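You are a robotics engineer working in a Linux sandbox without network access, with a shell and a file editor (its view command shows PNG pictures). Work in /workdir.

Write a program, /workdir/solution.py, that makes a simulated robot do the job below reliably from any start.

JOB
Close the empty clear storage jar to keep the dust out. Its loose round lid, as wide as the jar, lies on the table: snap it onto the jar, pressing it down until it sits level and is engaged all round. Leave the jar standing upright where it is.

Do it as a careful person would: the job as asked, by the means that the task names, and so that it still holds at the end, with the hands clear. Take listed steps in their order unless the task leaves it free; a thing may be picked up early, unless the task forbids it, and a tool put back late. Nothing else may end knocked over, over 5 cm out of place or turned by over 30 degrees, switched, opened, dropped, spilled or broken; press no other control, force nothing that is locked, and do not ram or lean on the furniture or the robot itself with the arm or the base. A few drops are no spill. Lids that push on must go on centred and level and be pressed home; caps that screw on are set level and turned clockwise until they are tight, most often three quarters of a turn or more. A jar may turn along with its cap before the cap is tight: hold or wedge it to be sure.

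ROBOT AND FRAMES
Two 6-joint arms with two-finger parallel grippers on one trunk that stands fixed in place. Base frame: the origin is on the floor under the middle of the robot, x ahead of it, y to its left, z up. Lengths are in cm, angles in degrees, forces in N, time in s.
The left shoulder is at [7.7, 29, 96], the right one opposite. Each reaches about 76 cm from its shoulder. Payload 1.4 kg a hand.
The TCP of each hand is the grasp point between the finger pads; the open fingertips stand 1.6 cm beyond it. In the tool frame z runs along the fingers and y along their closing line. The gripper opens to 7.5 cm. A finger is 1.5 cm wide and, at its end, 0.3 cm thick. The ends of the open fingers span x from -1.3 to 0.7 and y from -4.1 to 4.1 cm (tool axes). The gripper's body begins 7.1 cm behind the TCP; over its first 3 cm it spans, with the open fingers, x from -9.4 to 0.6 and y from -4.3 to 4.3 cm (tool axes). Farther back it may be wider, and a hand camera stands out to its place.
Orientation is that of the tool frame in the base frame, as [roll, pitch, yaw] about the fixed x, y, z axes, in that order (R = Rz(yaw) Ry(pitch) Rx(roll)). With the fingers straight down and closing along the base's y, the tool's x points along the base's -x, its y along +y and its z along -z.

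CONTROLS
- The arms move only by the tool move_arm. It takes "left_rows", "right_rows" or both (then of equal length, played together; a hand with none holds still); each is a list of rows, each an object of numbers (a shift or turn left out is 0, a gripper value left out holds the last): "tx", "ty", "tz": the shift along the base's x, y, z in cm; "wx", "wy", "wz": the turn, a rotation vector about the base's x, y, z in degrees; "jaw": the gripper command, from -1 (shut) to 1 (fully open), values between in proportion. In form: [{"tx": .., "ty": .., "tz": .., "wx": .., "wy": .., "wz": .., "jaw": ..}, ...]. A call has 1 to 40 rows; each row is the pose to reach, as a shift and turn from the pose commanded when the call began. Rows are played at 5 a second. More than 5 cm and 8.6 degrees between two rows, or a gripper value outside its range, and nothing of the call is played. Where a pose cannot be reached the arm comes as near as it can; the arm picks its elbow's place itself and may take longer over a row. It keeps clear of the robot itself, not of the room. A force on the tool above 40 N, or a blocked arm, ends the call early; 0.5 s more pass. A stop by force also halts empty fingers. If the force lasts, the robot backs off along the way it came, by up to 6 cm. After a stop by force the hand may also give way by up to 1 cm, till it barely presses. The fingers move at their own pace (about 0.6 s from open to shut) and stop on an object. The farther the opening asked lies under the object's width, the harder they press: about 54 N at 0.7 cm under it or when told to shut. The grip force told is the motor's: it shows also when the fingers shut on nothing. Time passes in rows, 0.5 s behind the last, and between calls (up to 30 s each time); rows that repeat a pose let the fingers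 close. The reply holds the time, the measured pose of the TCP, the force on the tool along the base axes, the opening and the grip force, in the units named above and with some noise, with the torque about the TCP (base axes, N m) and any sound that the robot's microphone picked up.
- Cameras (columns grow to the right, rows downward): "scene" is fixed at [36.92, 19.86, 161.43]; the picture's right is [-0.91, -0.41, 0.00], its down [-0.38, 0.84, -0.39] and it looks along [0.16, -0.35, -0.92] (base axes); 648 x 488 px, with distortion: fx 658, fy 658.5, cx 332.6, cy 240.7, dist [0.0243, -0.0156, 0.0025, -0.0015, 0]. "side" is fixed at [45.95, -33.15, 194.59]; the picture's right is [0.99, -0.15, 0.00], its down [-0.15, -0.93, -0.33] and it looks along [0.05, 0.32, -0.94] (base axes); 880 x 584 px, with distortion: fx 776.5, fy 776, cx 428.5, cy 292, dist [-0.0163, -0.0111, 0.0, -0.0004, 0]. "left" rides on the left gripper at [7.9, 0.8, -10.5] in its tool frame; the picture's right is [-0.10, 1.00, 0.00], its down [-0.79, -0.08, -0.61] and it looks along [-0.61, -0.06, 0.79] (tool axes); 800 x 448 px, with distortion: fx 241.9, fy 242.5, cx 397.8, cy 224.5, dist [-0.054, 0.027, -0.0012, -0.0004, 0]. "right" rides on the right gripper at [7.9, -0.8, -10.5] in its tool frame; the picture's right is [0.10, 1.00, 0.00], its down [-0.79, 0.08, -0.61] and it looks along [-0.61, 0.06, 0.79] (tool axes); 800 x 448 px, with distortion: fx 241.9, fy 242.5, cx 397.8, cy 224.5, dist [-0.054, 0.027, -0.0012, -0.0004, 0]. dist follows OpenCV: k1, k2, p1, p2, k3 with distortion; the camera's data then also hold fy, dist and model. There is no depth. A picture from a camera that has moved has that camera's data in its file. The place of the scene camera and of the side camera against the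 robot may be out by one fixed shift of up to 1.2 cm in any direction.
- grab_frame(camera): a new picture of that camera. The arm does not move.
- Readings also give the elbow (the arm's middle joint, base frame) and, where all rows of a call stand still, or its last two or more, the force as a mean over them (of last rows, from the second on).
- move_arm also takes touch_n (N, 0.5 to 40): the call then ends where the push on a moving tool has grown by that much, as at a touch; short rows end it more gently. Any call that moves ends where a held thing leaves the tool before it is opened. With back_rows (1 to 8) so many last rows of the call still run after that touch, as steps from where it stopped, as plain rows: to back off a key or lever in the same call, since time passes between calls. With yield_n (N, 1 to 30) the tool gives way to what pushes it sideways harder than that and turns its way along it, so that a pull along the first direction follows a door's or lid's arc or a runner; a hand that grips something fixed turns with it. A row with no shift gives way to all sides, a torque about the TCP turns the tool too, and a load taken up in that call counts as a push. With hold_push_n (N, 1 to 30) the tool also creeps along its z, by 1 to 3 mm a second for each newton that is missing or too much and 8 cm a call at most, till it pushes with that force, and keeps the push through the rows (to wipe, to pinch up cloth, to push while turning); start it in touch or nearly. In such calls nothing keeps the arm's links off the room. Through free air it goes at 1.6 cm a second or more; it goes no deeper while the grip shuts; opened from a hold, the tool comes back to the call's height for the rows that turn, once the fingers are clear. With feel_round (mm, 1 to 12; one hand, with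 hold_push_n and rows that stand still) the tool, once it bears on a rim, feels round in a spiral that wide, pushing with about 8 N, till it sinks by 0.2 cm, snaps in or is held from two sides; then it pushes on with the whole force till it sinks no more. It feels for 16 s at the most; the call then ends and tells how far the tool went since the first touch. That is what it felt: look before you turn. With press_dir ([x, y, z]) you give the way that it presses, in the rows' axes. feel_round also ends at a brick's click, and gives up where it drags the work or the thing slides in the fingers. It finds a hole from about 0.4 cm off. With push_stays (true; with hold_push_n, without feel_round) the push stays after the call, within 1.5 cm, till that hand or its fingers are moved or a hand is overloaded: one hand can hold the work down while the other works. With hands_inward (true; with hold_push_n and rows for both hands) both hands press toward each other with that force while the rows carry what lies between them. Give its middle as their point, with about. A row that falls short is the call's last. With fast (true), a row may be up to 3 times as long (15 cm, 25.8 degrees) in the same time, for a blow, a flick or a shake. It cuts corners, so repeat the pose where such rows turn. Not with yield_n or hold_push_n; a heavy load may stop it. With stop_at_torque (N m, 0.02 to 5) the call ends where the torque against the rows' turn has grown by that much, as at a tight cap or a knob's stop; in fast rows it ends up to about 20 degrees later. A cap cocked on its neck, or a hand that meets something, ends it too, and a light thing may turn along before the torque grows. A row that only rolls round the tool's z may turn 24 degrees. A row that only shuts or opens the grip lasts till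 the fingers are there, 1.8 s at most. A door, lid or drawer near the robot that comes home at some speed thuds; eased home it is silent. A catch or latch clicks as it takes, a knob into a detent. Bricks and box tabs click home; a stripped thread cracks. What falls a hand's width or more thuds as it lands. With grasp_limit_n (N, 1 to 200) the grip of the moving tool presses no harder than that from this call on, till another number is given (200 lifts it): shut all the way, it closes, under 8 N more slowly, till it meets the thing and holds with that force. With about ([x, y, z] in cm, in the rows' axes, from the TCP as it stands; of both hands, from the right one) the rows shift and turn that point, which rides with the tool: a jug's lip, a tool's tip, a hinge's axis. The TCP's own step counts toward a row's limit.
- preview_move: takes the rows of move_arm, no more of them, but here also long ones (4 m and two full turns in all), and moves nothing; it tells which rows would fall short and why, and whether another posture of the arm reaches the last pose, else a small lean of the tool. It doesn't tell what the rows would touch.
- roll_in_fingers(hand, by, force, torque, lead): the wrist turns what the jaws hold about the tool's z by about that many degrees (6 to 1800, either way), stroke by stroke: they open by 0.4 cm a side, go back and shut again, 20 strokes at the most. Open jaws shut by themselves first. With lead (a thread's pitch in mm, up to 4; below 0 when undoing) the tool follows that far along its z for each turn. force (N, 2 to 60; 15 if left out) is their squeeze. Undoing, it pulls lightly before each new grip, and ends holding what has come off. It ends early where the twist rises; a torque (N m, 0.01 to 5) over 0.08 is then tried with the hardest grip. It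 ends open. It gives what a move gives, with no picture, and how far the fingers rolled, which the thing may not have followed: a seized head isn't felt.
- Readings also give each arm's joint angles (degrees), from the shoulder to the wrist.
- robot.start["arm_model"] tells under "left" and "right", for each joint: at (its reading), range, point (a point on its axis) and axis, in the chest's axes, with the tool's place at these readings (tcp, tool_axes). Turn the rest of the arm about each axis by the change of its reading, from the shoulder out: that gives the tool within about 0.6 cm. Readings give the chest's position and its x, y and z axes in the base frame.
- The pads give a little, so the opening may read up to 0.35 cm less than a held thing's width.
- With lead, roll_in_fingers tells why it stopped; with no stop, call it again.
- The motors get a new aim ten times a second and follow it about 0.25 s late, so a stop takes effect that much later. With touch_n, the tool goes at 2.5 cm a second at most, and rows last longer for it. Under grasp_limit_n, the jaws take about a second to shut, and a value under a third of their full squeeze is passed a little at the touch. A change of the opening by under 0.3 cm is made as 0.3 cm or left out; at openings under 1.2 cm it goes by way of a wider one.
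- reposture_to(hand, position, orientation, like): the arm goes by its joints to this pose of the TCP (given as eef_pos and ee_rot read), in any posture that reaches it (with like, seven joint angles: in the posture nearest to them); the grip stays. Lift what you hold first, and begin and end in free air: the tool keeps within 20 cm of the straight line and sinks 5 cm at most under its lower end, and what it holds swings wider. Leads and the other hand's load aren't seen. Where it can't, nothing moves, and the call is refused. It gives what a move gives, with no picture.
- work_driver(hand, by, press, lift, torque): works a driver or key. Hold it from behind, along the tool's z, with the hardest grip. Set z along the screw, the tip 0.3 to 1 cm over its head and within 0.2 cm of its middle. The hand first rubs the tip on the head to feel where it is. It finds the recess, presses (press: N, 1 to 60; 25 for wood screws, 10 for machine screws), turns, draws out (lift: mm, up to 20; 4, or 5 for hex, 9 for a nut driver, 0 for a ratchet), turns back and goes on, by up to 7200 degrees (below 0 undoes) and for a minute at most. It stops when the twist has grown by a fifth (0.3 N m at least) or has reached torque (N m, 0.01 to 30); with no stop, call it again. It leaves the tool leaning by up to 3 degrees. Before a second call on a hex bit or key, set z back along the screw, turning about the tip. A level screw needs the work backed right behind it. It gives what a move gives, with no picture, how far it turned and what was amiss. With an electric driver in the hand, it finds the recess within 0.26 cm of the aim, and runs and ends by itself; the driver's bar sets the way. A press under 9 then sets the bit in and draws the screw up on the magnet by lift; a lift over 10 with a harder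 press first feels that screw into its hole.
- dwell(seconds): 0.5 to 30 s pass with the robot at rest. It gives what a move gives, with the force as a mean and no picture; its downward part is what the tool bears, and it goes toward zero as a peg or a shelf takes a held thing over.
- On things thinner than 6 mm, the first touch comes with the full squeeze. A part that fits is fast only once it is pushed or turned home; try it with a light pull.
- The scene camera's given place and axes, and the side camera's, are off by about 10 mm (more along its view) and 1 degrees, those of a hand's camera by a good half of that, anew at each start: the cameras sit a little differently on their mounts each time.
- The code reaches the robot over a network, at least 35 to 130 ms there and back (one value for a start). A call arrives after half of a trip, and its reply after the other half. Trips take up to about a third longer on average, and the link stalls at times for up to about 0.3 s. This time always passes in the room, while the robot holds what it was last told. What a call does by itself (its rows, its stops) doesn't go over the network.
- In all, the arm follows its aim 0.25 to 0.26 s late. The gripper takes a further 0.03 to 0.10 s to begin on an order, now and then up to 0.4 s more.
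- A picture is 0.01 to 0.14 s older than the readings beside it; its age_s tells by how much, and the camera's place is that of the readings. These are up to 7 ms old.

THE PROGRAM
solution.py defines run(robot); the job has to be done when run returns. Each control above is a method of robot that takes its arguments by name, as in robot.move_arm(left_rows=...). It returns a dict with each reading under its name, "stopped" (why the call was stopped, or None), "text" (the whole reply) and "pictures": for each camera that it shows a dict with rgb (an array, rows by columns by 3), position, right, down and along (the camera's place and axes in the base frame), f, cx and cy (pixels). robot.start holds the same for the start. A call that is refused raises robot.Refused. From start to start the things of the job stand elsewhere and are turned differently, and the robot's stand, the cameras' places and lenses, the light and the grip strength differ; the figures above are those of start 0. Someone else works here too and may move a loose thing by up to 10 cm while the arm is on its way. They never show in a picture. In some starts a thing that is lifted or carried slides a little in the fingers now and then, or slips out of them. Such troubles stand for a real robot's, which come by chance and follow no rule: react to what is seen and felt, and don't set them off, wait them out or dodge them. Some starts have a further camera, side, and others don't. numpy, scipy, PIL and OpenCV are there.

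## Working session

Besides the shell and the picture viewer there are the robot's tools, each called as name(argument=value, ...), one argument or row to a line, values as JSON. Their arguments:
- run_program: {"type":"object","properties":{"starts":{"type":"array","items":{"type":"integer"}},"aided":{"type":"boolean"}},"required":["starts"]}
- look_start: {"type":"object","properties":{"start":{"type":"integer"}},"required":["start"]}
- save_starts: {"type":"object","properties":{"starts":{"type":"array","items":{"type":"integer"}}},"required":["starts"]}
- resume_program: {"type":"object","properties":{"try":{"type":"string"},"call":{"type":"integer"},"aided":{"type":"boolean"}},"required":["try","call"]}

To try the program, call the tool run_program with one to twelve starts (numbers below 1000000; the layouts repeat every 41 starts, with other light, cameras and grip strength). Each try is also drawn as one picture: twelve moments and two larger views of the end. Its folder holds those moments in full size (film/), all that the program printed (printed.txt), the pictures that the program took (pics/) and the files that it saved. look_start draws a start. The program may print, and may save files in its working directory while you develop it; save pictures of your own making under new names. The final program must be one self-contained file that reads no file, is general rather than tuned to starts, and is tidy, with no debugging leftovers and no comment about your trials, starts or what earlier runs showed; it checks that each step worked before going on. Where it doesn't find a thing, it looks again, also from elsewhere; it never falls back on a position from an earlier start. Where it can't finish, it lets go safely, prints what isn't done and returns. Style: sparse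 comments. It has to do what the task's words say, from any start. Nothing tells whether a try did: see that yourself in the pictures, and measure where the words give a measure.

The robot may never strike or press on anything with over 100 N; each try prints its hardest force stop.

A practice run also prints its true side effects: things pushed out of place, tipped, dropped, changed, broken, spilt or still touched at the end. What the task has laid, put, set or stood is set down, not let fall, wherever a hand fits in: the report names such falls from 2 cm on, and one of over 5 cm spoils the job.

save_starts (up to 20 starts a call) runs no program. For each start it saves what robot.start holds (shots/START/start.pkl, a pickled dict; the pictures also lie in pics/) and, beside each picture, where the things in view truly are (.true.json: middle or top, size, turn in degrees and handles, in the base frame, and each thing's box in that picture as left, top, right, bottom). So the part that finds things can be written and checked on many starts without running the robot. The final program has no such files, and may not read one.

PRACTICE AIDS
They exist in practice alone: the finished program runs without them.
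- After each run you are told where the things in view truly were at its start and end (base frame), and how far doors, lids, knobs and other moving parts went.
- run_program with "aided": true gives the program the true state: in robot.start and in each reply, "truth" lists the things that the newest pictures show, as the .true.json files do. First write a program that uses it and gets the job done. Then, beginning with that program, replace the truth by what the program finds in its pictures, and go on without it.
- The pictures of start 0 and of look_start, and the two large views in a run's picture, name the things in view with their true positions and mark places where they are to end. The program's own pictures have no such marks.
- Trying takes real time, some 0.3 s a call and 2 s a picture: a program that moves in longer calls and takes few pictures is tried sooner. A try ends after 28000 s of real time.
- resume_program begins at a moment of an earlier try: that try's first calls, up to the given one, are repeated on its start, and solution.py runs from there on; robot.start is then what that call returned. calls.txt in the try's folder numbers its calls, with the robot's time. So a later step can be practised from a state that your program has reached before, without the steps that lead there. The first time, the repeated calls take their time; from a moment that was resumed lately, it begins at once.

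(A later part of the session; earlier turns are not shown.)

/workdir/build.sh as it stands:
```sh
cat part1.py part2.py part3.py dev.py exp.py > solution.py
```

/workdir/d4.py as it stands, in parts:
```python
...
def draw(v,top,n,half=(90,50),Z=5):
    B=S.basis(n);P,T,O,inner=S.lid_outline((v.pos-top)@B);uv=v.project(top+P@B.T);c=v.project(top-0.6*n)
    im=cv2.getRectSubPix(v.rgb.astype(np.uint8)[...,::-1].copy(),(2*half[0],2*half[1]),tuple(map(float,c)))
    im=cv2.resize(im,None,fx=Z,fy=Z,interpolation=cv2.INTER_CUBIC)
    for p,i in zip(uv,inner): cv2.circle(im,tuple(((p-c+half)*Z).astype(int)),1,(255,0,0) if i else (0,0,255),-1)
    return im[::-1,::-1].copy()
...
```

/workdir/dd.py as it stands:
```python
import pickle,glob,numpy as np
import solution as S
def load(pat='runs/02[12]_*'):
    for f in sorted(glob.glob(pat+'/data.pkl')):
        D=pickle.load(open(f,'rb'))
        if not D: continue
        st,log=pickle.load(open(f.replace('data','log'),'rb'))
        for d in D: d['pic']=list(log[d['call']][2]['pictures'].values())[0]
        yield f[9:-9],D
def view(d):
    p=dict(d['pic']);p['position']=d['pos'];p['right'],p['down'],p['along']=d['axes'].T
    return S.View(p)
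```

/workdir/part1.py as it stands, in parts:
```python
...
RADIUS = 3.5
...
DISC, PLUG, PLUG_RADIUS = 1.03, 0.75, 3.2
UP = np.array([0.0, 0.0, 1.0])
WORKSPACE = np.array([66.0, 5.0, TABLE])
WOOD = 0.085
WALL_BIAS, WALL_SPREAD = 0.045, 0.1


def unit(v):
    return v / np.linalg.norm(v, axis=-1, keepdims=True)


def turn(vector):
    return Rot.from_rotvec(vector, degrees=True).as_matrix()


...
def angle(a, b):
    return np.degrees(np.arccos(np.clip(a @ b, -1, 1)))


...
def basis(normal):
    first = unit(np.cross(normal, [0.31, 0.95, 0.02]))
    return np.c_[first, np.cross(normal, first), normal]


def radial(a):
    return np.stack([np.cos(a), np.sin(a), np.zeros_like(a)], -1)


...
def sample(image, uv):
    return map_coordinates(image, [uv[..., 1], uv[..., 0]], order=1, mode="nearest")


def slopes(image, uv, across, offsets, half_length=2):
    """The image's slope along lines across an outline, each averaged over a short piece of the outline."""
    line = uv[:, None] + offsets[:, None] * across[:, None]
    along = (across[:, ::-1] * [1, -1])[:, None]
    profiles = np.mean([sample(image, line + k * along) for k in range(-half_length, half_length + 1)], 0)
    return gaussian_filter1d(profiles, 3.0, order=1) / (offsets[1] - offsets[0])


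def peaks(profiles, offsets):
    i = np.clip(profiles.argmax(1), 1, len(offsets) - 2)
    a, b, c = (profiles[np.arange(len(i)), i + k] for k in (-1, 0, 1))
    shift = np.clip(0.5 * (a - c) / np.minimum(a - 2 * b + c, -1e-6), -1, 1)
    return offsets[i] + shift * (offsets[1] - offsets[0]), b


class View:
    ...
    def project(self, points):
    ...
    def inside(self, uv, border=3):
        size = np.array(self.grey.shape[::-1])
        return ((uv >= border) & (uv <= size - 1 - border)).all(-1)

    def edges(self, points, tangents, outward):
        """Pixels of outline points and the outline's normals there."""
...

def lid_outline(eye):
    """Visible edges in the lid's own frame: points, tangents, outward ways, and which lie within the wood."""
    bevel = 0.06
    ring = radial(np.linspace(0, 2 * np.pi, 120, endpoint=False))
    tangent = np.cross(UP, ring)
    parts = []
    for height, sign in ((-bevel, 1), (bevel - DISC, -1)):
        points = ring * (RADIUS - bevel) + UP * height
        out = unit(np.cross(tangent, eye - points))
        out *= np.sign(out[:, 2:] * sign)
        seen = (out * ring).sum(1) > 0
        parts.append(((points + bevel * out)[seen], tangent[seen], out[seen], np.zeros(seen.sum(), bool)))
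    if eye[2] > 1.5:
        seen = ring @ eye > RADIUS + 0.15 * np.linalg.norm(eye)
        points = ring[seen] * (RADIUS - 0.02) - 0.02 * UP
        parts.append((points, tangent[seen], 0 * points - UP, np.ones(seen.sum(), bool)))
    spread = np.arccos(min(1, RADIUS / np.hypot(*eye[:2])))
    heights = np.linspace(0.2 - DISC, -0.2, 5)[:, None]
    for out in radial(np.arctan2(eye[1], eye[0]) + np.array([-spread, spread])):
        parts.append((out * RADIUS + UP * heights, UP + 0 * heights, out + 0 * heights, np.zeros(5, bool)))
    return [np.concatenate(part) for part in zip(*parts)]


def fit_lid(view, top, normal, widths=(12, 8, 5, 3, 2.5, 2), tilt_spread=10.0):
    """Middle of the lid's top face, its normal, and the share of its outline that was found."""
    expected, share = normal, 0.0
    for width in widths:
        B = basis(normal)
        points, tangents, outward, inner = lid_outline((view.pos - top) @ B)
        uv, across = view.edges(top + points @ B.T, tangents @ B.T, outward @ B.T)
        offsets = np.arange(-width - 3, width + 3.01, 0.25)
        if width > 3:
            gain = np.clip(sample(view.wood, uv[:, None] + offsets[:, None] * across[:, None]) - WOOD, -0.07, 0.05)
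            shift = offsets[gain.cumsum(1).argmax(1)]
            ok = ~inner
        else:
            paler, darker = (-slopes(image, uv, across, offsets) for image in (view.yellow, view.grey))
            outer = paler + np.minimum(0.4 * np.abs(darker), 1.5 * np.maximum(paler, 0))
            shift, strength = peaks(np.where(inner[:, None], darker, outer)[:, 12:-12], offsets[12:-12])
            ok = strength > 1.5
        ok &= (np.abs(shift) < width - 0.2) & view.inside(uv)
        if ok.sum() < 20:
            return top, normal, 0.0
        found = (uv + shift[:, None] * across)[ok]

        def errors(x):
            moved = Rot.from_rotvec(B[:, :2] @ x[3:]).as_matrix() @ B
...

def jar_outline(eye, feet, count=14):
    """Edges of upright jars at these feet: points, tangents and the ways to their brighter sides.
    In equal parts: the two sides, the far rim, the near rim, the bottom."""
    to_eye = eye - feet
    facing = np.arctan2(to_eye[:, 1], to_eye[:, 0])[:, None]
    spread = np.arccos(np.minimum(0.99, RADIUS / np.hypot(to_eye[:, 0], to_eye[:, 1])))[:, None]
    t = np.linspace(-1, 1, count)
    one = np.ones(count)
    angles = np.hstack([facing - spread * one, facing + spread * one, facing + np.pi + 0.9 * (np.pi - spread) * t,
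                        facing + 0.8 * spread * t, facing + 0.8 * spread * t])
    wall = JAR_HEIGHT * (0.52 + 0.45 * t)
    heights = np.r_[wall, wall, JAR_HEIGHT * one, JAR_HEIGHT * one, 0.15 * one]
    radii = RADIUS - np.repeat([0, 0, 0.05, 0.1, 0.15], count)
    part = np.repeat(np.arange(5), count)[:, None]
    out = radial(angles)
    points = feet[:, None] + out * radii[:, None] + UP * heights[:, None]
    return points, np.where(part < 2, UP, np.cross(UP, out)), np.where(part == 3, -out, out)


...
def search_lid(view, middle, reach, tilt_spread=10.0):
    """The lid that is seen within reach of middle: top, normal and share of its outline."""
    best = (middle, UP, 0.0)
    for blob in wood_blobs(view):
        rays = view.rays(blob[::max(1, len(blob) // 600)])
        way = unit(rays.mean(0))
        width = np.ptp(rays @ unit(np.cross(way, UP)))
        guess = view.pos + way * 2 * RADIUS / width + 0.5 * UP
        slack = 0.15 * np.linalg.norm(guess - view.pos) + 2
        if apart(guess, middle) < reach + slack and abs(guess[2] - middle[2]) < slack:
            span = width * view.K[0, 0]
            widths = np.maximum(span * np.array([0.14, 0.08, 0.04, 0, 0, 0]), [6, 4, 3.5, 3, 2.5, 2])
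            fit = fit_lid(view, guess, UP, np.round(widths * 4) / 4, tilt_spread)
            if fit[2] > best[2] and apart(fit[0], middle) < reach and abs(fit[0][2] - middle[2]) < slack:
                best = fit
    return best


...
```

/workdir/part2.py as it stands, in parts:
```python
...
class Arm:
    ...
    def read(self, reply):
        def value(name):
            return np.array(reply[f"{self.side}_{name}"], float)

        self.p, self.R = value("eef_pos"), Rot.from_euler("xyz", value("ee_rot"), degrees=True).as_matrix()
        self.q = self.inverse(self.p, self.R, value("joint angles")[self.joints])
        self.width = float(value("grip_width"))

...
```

```bash
cd /workdir && cp part1.py part1_old.py && python - <<'EOF'
p=open('part1.py').read()
old=p[p.index("def lid_outline("):p.index("def jar_outline(")]
new='''def lid_outline(eye):
    """Edges of the lid's wooden disc in its own frame: points, tangents and outward ways."""
    bevel = 0.06
    ring = radial(np.linspace(0, 2 * np.pi, 120, endpoint=False))
    tangent = np.cross(UP, ring)
    parts = []
    for height, sign in ((-bevel, 1), (bevel - DISC, -1)):
        points = ring * (RADIUS - bevel) + UP * height
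        out = unit(np.cross(tangent, eye - points))
        out *= np.sign(out[:, 2:] * sign)
        seen = (out * ring).sum(1) > 0 if sign > 0 else ring @ eye > RADIUS
        parts.append(((points + bevel * out)[seen], tangent[seen], out[seen]))
    spread = np.arccos(min(1, RADIUS / np.hypot(*eye[:2])))
    heights = np.linspace(0.2 - DISC, -0.2, 8)[:, None]
    for out in radial(np.arctan2(eye[1], eye[0]) + np.array([-spread, spread])):
        parts.append((out * RADIUS + UP * heights, UP + 0 * heights, out + 0 * heights))
    return [np.concatenate(part) for part in zip(*parts)]


def fit_lid(view, top, normal, widths=(), tilt_spread=10.0):
    """Middle of the lid's top face, its normal, and the share of its outline that was found.
    The outline is drawn to the wood's border within each of the widths (px), then to the nearest edges."""
    expected, share = normal, 0.0
    for width in (*widths, 3, 2.5, 2):
        B = basis(normal)
        points, tangents, outward = lid_outline((view.pos - top) @ B)
        uv, across = view.edges(top + points @ B.T, tangents @ B.T, outward @ B.T)
        offsets = np.arange(-width - 3, width + 3.01, 0.25)
        if width > 3:
            wood = sample(view.wood, uv[:, None] + offsets[:, None] * across[:, None])
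            level = max(WOOD, LEVEL * np.percentile(wood[:, :12], 60))
            shift = offsets[np.clip(wood - level, -0.07, 0.05).cumsum(1).argmax(1)]
            ok = True
        else:
            paler, darker = (-slopes(image, uv, across, offsets) for image in (view.yellow, view.grey))
            edge = paler + np.minimum(0.4 * np.abs(darker), 1.5 * np.maximum(paler, 0))
            shift, strength = peaks(edge[:, 12:-12], offsets[12:-12])
            ok = strength > 1.5
        ok &= (np.abs(shift) < width - 0.2) & view.inside(uv)
        if ok.sum() < 20:
            return top, normal, 0.0
        found = (uv + shift[:, None] * across)[ok]

        def errors(x):
            moved = Rot.from_rotvec(B[:, :2] @ x[3:]).as_matrix() @ B
            off = ((view.project(top + x[:3] + points[ok] @ moved.T) - found) * across[ok]).sum(1)
            return np.r_[off, (moved[:, 2] - expected) / np.radians(tilt_spread)]

        x = least_squares(errors, np.zeros(5), loss="cauchy", f_scale=max(0.4, width / 5), max_nfev=30).x
        gap = max(2, 0.17 * view.K[0, 0] / np.linalg.norm(top - view.pos))
        within, beyond = (sample(view.wood, found + k * gap * across[ok]) for k in (-1, 1))
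        share = ((beyond < 0.8 * within) & (np.abs(errors(x)[:-3]) < 0.9)).sum() / len(points)
        top, normal = top + x[:3], Rot.from_rotvec(B[:, :2] @ x[3:]).apply(normal)
    return top, normal, share


def follow_lid(view, top, normal):
    """The best fit of a lid that is expected about there."""
    return max((fit_lid(view, top, normal, widths) for widths in ((), (6, 4), (14, 9, 5))), key=lambda fit: fit[2])


'''
p=p.replace(old,new).replace("WOOD = 0.085\n","WOOD = 0.085\nLEVEL = 0.5\n")
p=p.replace("widths = np.maximum(span * np.array([0.14, 0.08, 0.04, 0, 0, 0]), [6, 4, 3.5, 3, 2.5, 2])","widths = np.maximum(span * np.array([0.14, 0.08, 0.04]), [6, 4, 3.5])")
open('part1.py','w').write(p)
EOF
sh build.sh
cat > d6.py <<'EOF'
from dd import *
import sys
from multiprocessing import Pool
S.LEVEL=float(sys.argv[1])
L=pickle.load(open('lids.pkl','rb'))
def one(i):
    d=L[i];v=view(d);rng=np.random.default_rng(i)
    top0=d['top'] if d['kind']=='see_lid' else d['top0']
    a=S.follow_lid(v,top0,d['n0'])
    b=S.follow_lid(v,a[0]+rng.uniform(-.6,.6,3),S.turn(rng.uniform(-6,6,3))@a[1])
    f=S.unit((d['top']-v.pos)*[1,1,0]);t=d['truth'].get('lid',{}).get('tilt',np.nan)
    return a[2],b[2],np.linalg.norm(a[0]-b[0]),S.angle(a[1],b[1]),(a[0]-d['top'])@f,np.degrees((a[1]-d['n'])@f),S.angle(a[1],S.UP)-t,d['share']
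with Pool(2) as P: R=np.array(P.map(one,range(len(L))))
for k in ('see_lid','see_held_lid','main'):
    m=np.array([d['kind']==k for d in L]);r=R[m]
    print(k,m.sum(),'share',np.percentile(r[:,0],[0,5,50]),'along,tilt vs old',np.median(r[:,4:6],0),np.std(r[:,4:6],0))
for d,r in zip(L,R):
    if r[2]>.15 or r[3]>1.5 or r[0]<.6 or abs(r[4])>.3: print(d['run'],d['call'],d['kind'],r)
EOF
time python d6.py 0.5
```

```text
see_lid 101 share [0.   0.78 0.89] along,tilt vs old [-0.    0.17] [1.26 5.53]
see_held_lid 98 share [0.62 0.68 0.81] along,tilt vs old [ 0. -0.] [0.06 0.65]
main 30 share [0.74 0.78 0.85] along,tilt vs old [-0.01  0.09] [0.28 1.44]
start11 2 see_lid [0.   0.   0.64 6.91 0.   0.   0.   0.  ]
start11 35 see_held_lid [ 0.62  0.42  0.21  3.09 -0.01 -0.02  1.6   0.46]
start33 21 see_lid [0.78 0.78 0.01 0.05 0.79 7.29 3.42 0.83]
start33 34 see_held_lid [ 0.68  0.71  0.02  0.03  0.3  -1.09 -0.06  0.57]
start33 40 see_held_lid [ 0.82  0.76  0.17  0.86  0.01 -0.07  0.38  0.84]
start33 61 main [ 0.79  0.56  0.07  4.31  0.03 -0.02  0.74  0.75]
start8 2 see_lid [ 0.78  0.78  0.    0.06 10.63 13.58  3.69  0.  ]
start10 22 see_held_lid [ 0.85  0.55  0.19 12.46  0.   -0.    0.01  0.85]
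start13 27 see_lid [ 0.83  0.74  0.59  9.25  0.07 -1.18  0.79  0.85]
start17 2 see_lid [0.78 0.79 0.11 0.98 0.77 6.07 5.84 0.78]
start18 20 see_held_lid [ 0.86  0.51  0.16 11.16 -0.02  0.05 -0.29  0.85]
start23 2 see_lid [0.84 0.84 0.   0.02 0.58 7.31 2.64 0.85]
start23 22 see_lid [ 0.84  0.79  0.61  9.16  0.08 -1.1   1.63  0.85]
start24 2 see_lid [0.8  0.85 0.82 7.24 0.74 6.14 3.13 0.84]
start26 19 see_held_lid [0.74 0.51 0.16 8.65 0.02 1.37 0.19 0.68]
start26 37 main [0.79 0.73 0.15 1.58 0.82 0.78 1.53 0.69]
start30 2 see_lid [ 0.84  0.84  0.01  0.06 -6.58  8.22  5.52  0.41]
start31 2 see_lid [ 0.82  0.81  0.7   9.21 -0.01 -1.76  2.39  0.77]
start31 16 see_held_lid [ 0.88  0.57  0.15  9.24 -0.01 -0.   -0.5   0.86]
start31 35 main [ 0.77  0.77  0.    0.    1.32 -7.62  6.94  0.57]
start38 2 see_lid [ 0.85  0.85  0.    0.07  0.96 50.76  6.13  0.69]
start38 21 see_lid [0.8  0.8  0.01 0.03 0.78 7.56 5.49 0.89]
start4 21 see_lid [ 0.    0.    0.6   5.47  0.   -7.62  0.    0.  ]
real	0m34.787s
user	1m5.692s
sys	0m0.733s
```

```bash
cd /workdir && cat > d7.py <<'EOF'
from dd import *
import sys,types,re
from multiprocessing import Pool
L=[d for d in pickle.load(open('lids.pkl','rb')) if d['kind']=='see_lid']
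def one(i):
    d=L[i];v=view(d);a=S.search_lid(v,d['top0'],16)
    # orientation reference: the hand's skew at the last look of this pick
    return a
with Pool(2) as P: R=P.map(one,range(len(L)))
# normal in the frame of the raw reading
groups={}
for d,a in zip(L,R):
    raw=np.c_[d['pic']['right'],d['pic']['down'],d['pic']['along']]
    n=raw@d['axes'].T@a[1];y=np.degrees(np.arctan2(raw[1,2],raw[0,2]))
    groups.setdefault((d['run'],d['call']>15),[]).append((np.degrees(S.turn([0,0,-y])@n)[0],a[2],np.linalg.norm(a[0]-d['pos'])))
for k,g in groups.items(): print(k[0].ljust(8),' | '.join('%5.1f %.2f d%.0f'%x for x in g))
EOF
time python d7.py
```

```text
start11   -7.8 0.88 d35 |  -4.7 0.93 d18 |  -5.1 0.95 d15 |  -5.3 0.92 d13
start11   -4.8 0.97 d15 |  -2.8 0.85 d34 |  -0.7 0.96 d18 |  -1.1 0.87 d14 |  -1.2 0.83 d13
start22   -2.2 0.85 d34 |  -0.4 0.93 d19 |  -1.0 0.95 d15 |  -1.0 0.98 d14
start33    7.3 0.82 d34 |   1.8 0.87 d19 |   1.1 0.93 d15 |   1.1 0.82 d14
start33    1.1 0.84 d15 |   3.0 0.78 d33 |  -4.2 0.87 d17 |  -4.5 0.88 d15 |  -4.8 0.82 d14
start8    -3.5 0.78 d34 |  -3.5 0.89 d18 |  -3.7 0.96 d14 |  -3.8 0.96 d13
start8    -3.7 0.99 d15 |  -4.5 0.81 d32 |  -2.1 0.91 d16 |  -2.2 0.95 d13 |  -2.1 0.91 d12
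start10    6.9 0.78 d35 |   0.2 0.93 d19 |  -0.4 0.87 d15 |  -0.2 0.87 d14
start13   -1.6 0.75 d33 |  -1.5 0.69 d31 |  14.1 0.85 d38 |  -1.0 0.90 d17 |  -1.1 0.88 d13 |  -1.1 0.82 d12
start13   -0.9 0.91 d14 |   8.2 0.75 d35 |   0.6 0.90 d19 |   0.5 0.86 d15 |  -0.3 0.79 d14
start15    8.4 0.82 d36 |   1.3 0.90 d19 |   1.1 0.88 d15 |   1.1 0.84 d14
start17    5.8 0.78 d35 |   0.0 0.93 d18 |  -0.5 0.88 d15 |  -0.9 0.84 d14
start18   -3.8 0.90 d34 |  -1.7 0.98 d17 |  -2.1 0.80 d15 |  -2.2 0.86 d14
start23    2.6 0.84 d37 |  -3.6 0.83 d19 |  -3.9 0.90 d16 |  -3.5 0.89 d15
start23   -3.5 0.92 d16 |   7.5 0.79 d35 |  -0.1 0.94 d18 |  -0.6 0.91 d15 |  -0.6 0.93 d14
start24    3.0 0.80 d35 |  -2.7 0.96 d19 |  -3.4 0.90 d15 |  -3.5 0.88 d15
start26   14.7 0.82 d37 |  -0.4 0.93 d18 |  -1.4 0.81 d15 |  -1.2 0.85 d14
start30   -5.0 0.84 d34 |  -4.9 0.93 d17 |  -5.0 0.88 d14 |  -5.5 0.82 d13
start31   16.8 0.84 d37 |   1.9 0.97 d18 |   1.6 0.90 d14 |   1.5 0.91 d14
start38   -5.9 0.85 d35 |  -2.5 0.93 d18 |  -2.8 0.91 d15 |  -2.7 0.90 d14
start38   -3.0 0.95 d15 |   5.4 0.80 d34 |  -2.1 0.99 d17 |  -2.5 0.93 d14 |  -2.5 0.89 d13
start4    -2.9 0.81 d34 |  -2.5 0.91 d18 |  -2.9 0.95 d15 |  -2.9 0.95 d14
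start4    -2.6 0.97 d15 |   3.7 0.79 d34 |  -3.5 0.94 d18 |  -4.2 0.98 d15 |  -4.1 0.94 d14
real	0m7.298s
user	0m13.210s
sys	0m0.470s
```

```bash
cd /workdir && python - <<'EOF'
p=open('part1.py').read()
p=p.replace('''    """Edges of the lid's wooden disc in its own frame: points, tangents and outward ways."""''','''    """Edges of the lid's wooden disc in its own frame: points, tangents, outward ways, and which lie within the wood."""''')
p=p.replace('''        parts.append(((points + bevel * out)[seen], tangent[seen], out[seen]))
''','''        parts.append(((points + bevel * out)[seen], tangent[seen], out[seen], np.zeros(seen.sum(), bool)))
    if unit(eye)[2] > 0.3:
        seen = ring @ eye > RADIUS + 0.15 * np.linalg.norm(eye)
        points = ring[seen] * (RADIUS - 0.02) - 0.02 * UP
        parts.append((points, tangent[seen], 0 * points - UP, np.ones(seen.sum(), bool)))
''')
p=p.replace("UP + 0 * heights, out + 0 * heights))","UP + 0 * heights, out + 0 * heights, np.zeros(8, bool)))")
p=p.replace("points, tangents, outward = lid_outline(","points, tangents, outward, inner = lid_outline(")
p=p.replace("            ok = True\n","            ok = ~inner\n")
p=p.replace('''            edge = paler + np.minimum(0.4 * np.abs(darker), 1.5 * np.maximum(paler, 0))
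            shift, strength = peaks(edge[:, 12:-12], offsets[12:-12])''','''            outer = paler + np.minimum(0.4 * np.abs(darker), 1.5 * np.maximum(paler, 0))
            shift, strength = peaks(np.where(inner[:, None], darker, outer)[:, 12:-12], offsets[12:-12])''')
p=p.replace("share = ((beyond < 0.8 * within) & (np.abs","share = ((inner[ok] | (beyond < 0.8 * within)) & (np.abs")
open('part1.py','w').write(p)
EOF
sh build.sh; python d7.py | cut -c1-80; sed -i 's/^LEVEL = 0.5/LEVEL = 0.0/' part1.py; sh build.sh; echo; python d7.py | cut -c1-50
```

```text
start11   -5.6 0.80 d35 |  -5.1 0.98 d18 |  -5.5 0.94 d15 |  -5.4 0.94 d13
start11   -5.3 0.92 d15 |  -0.7 0.82 d34 |  -0.6 0.96 d18 |  -1.1 0.87 d14 |  -1
start22   -0.9 0.85 d34 |  -0.7 0.97 d19 |  -1.2 0.93 d15 |  -1.3 0.97 d14
start33    0.3 0.81 d34 |   1.2 0.87 d19 |   0.5 0.87 d15 |   0.7 0.84 d14
start33    0.7 0.82 d15 |  -4.4 0.84 d33 |  -3.9 0.90 d17 |  -4.5 0.89 d15 |  -4
start8    -4.2 0.87 d34 |  -4.1 0.93 d18 |  -4.3 0.90 d14 |  -4.2 0.92 d13
start8    -4.2 0.96 d15 |  -2.2 0.82 d31 |  -1.3 0.89 d16 |  -2.1 0.83 d13 |  -2
start10   -0.9 0.83 d34 |   0.3 0.94 d19 |  -0.4 0.87 d15 |  -0.2 0.87 d14
start13   -1.4 0.79 d33 |  -1.9 0.78 d31 |  -0.8 0.89 d36 |  -0.8 0.90 d16 |  -1
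start13   -1.3 0.93 d14 |   0.2 0.85 d34 |   0.4 0.89 d19 |   0.5 0.85 d15 |  -0
start15    0.8 0.87 d36 |   1.0 0.91 d19 |   1.1 0.88 d15 |   1.1 0.84 d14
start17   -0.3 0.79 d34 |   0.1 0.95 d18 |  -0.5 0.88 d15 |  -0.9 0.84 d14
start18   -2.0 0.86 d34 |  -1.6 0.98 d17 |  -2.1 0.80 d15 |  -2.2 0.86 d14
start23   -4.7 0.85 d36 |  -4.3 0.86 d19 |  -4.4 0.88 d16 |  -4.2 0.89 d15
start23   -4.4 0.83 d16 |  -0.6 0.85 d34 |   0.0 0.97 d18 |  -0.6 0.91 d15 |  -0
start24   -3.2 0.84 d34 |  -2.6 0.97 d19 |  -3.4 0.90 d15 |  -3.5 0.88 d15
start26   14.7 0.82 d37 |  -0.1 0.94 d18 |  -1.4 0.81 d15 |  -1.2 0.85 d14
start30   -4.9 0.87 d34 |  -4.7 0.95 d17 |  -5.0 0.88 d14 |  -5.5 0.82 d13
start31   16.8 0.84 d37 |   1.7 0.98 d18 |   1.6 0.90 d14 |   1.5 0.91 d14
start38   -3.9 0.81 d35 |  -2.7 0.97 d18 |  -3.2 0.89 d15 |  -3.3 0.89 d14
start38   -3.1 0.93 d15 |  -2.3 0.90 d33 |  -2.0 0.98 d17 |  -2.5 0.93 d14 |  -2
start4    -3.2 0.86 d34 |  -3.0 0.94 d18 |  -3.4 0.90 d15 |  -3.2 0.92 d14
start4    -3.1 0.93 d15 |  -4.3 0.89 d33 |  -3.6 0.97 d18 |  -4.5 0.88 d15 |  -4

start11   -5.5 0.80 d35 |  -5.1 0.98 d18 |  -5.5 0
start11   -5.3 0.92 d15 |  -0.7 0.82 d34 |  -0.6 0
start22   -0.9 0.85 d34 |  -0.7 0.97 d19 |  -1.2 0
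start33    0.3 0.81 d34 |   1.2 0.87 d19 |   0.5 0
start33    0.7 0.82 d15 |  -4.4 0.84 d33 |  -3.9 0
start8    -4.2 0.87 d34 |  -4.1 0.93 d18 |  -4.3 0
start8    -4.2 0.96 d15 |  -2.2 0.82 d31 |  -1.3 0
start10   -0.9 0.84 d34 |   0.3 0.94 d19 |  -0.4 0
start13   -1.3 0.78 d33 |  -1.9 0.78 d31 |  -0.8 0
start13   -1.3 0.93 d14 |   0.2 0.85 d34 |   0.4 0
start15    0.8 0.87 d36 |   1.0 0.91 d19 |   1.1 0
start17   -0.3 0.79 d34 |   0.1 0.95 d18 |  -0.5 0
start18   -2.0 0.86 d34 |  -1.6 0.98 d17 |  -2.1 0
start23   -4.7 0.86 d36 |  -4.3 0.86 d19 |  -4.4 0
start23   -4.4 0.83 d16 |  -0.6 0.85 d34 |   0.0 0
start24   -3.2 0.84 d34 |  -2.6 0.97 d19 |  -3.4 0
start26   14.7 0.83 d37 |  -0.1 0.94 d18 |  -1.4 0
start30   -4.9 0.87 d34 |  -4.7 0.95 d17 |  -5.0 0
start31   16.9 0.83 d37 |   1.7 0.98 d18 |   1.6 0
start38   -3.9 0.81 d35 |  -2.7 0.97 d18 |  -3.2 0
start38   -3.1 0.93 d15 |  -2.3 0.90 d33 |  -2.0 0
start4    -3.2 0.86 d34 |  -3.0 0.94 d18 |  -3.4 0
start4    -3.1 0.93 d15 |  -4.3 0.88 d33 |  -3.6 0
```

```bash
cd /workdir && sed -i 's/^LEVEL = 0.0/LEVEL = 0.5/' part1.py; sh build.sh; cat > d8.py <<'EOF'
from d4 import *
L=[d for d in pickle.load(open('lids.pkl','rb')) if d['kind']=='see_lid' and d['call']==2 and d['run'] in('start26','start31','start15','start13')]
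ims=[]
for d in L:
    v=view(d);a=S.search_lid(v,d['top0'],16);print(d['run'],a,d['top'],d['n'],d['share']);ims.append(draw(v,*a[:2],half=(40,30),Z=10))
cv2.imwrite('m.png',np.vstack([np.hstack(ims[i:i+2]) for i in range(0,4,2)]))
EOF
python d8.py; grep -h "^\[3\] see_lid" runs/022_start{26,31}/notes.txt
```

```text
start13 (array([ 68.72, -10.07,  76.05]), array([-0.02, -0.01,  1.  ]), np.float64(0.7868852459016393)) [ 68.67 -10.09  76.09] [-0.02 -0.01  1.  ] 0.7966101694915254
start15 (array([ 69.79, -15.18,  74.19]), array([0.01, 0.01, 1.  ]), np.float64(0.8688524590163934)) [ 69.73 -15.19  74.24] [0.01 0.01 1.  ] 0.8870056497175142
start26 (array([78.97, -6.91, 82.61]), array([0.25, 0.06, 0.97]), np.float64(0.8235294117647058)) [70.05 -4.64 74.96] [-0.03  0.03  1.  ] 0.7796610169491526
start31 (array([ 78.26, -15.41,  81.08]), array([0.28, 0.09, 0.96]), np.float64(0.8382352941176471)) [ 69.76 -15.03  73.83] [0.01 0.03 1.  ] 0.7740112994350282
[3] see_lid right [70.05 -4.64 74.96] [-0.03  0.03  1.  ] 0.78
[3] see_lid right [ 69.76 -15.03  73.83] [0.01 0.03 1.  ] 0.77
```

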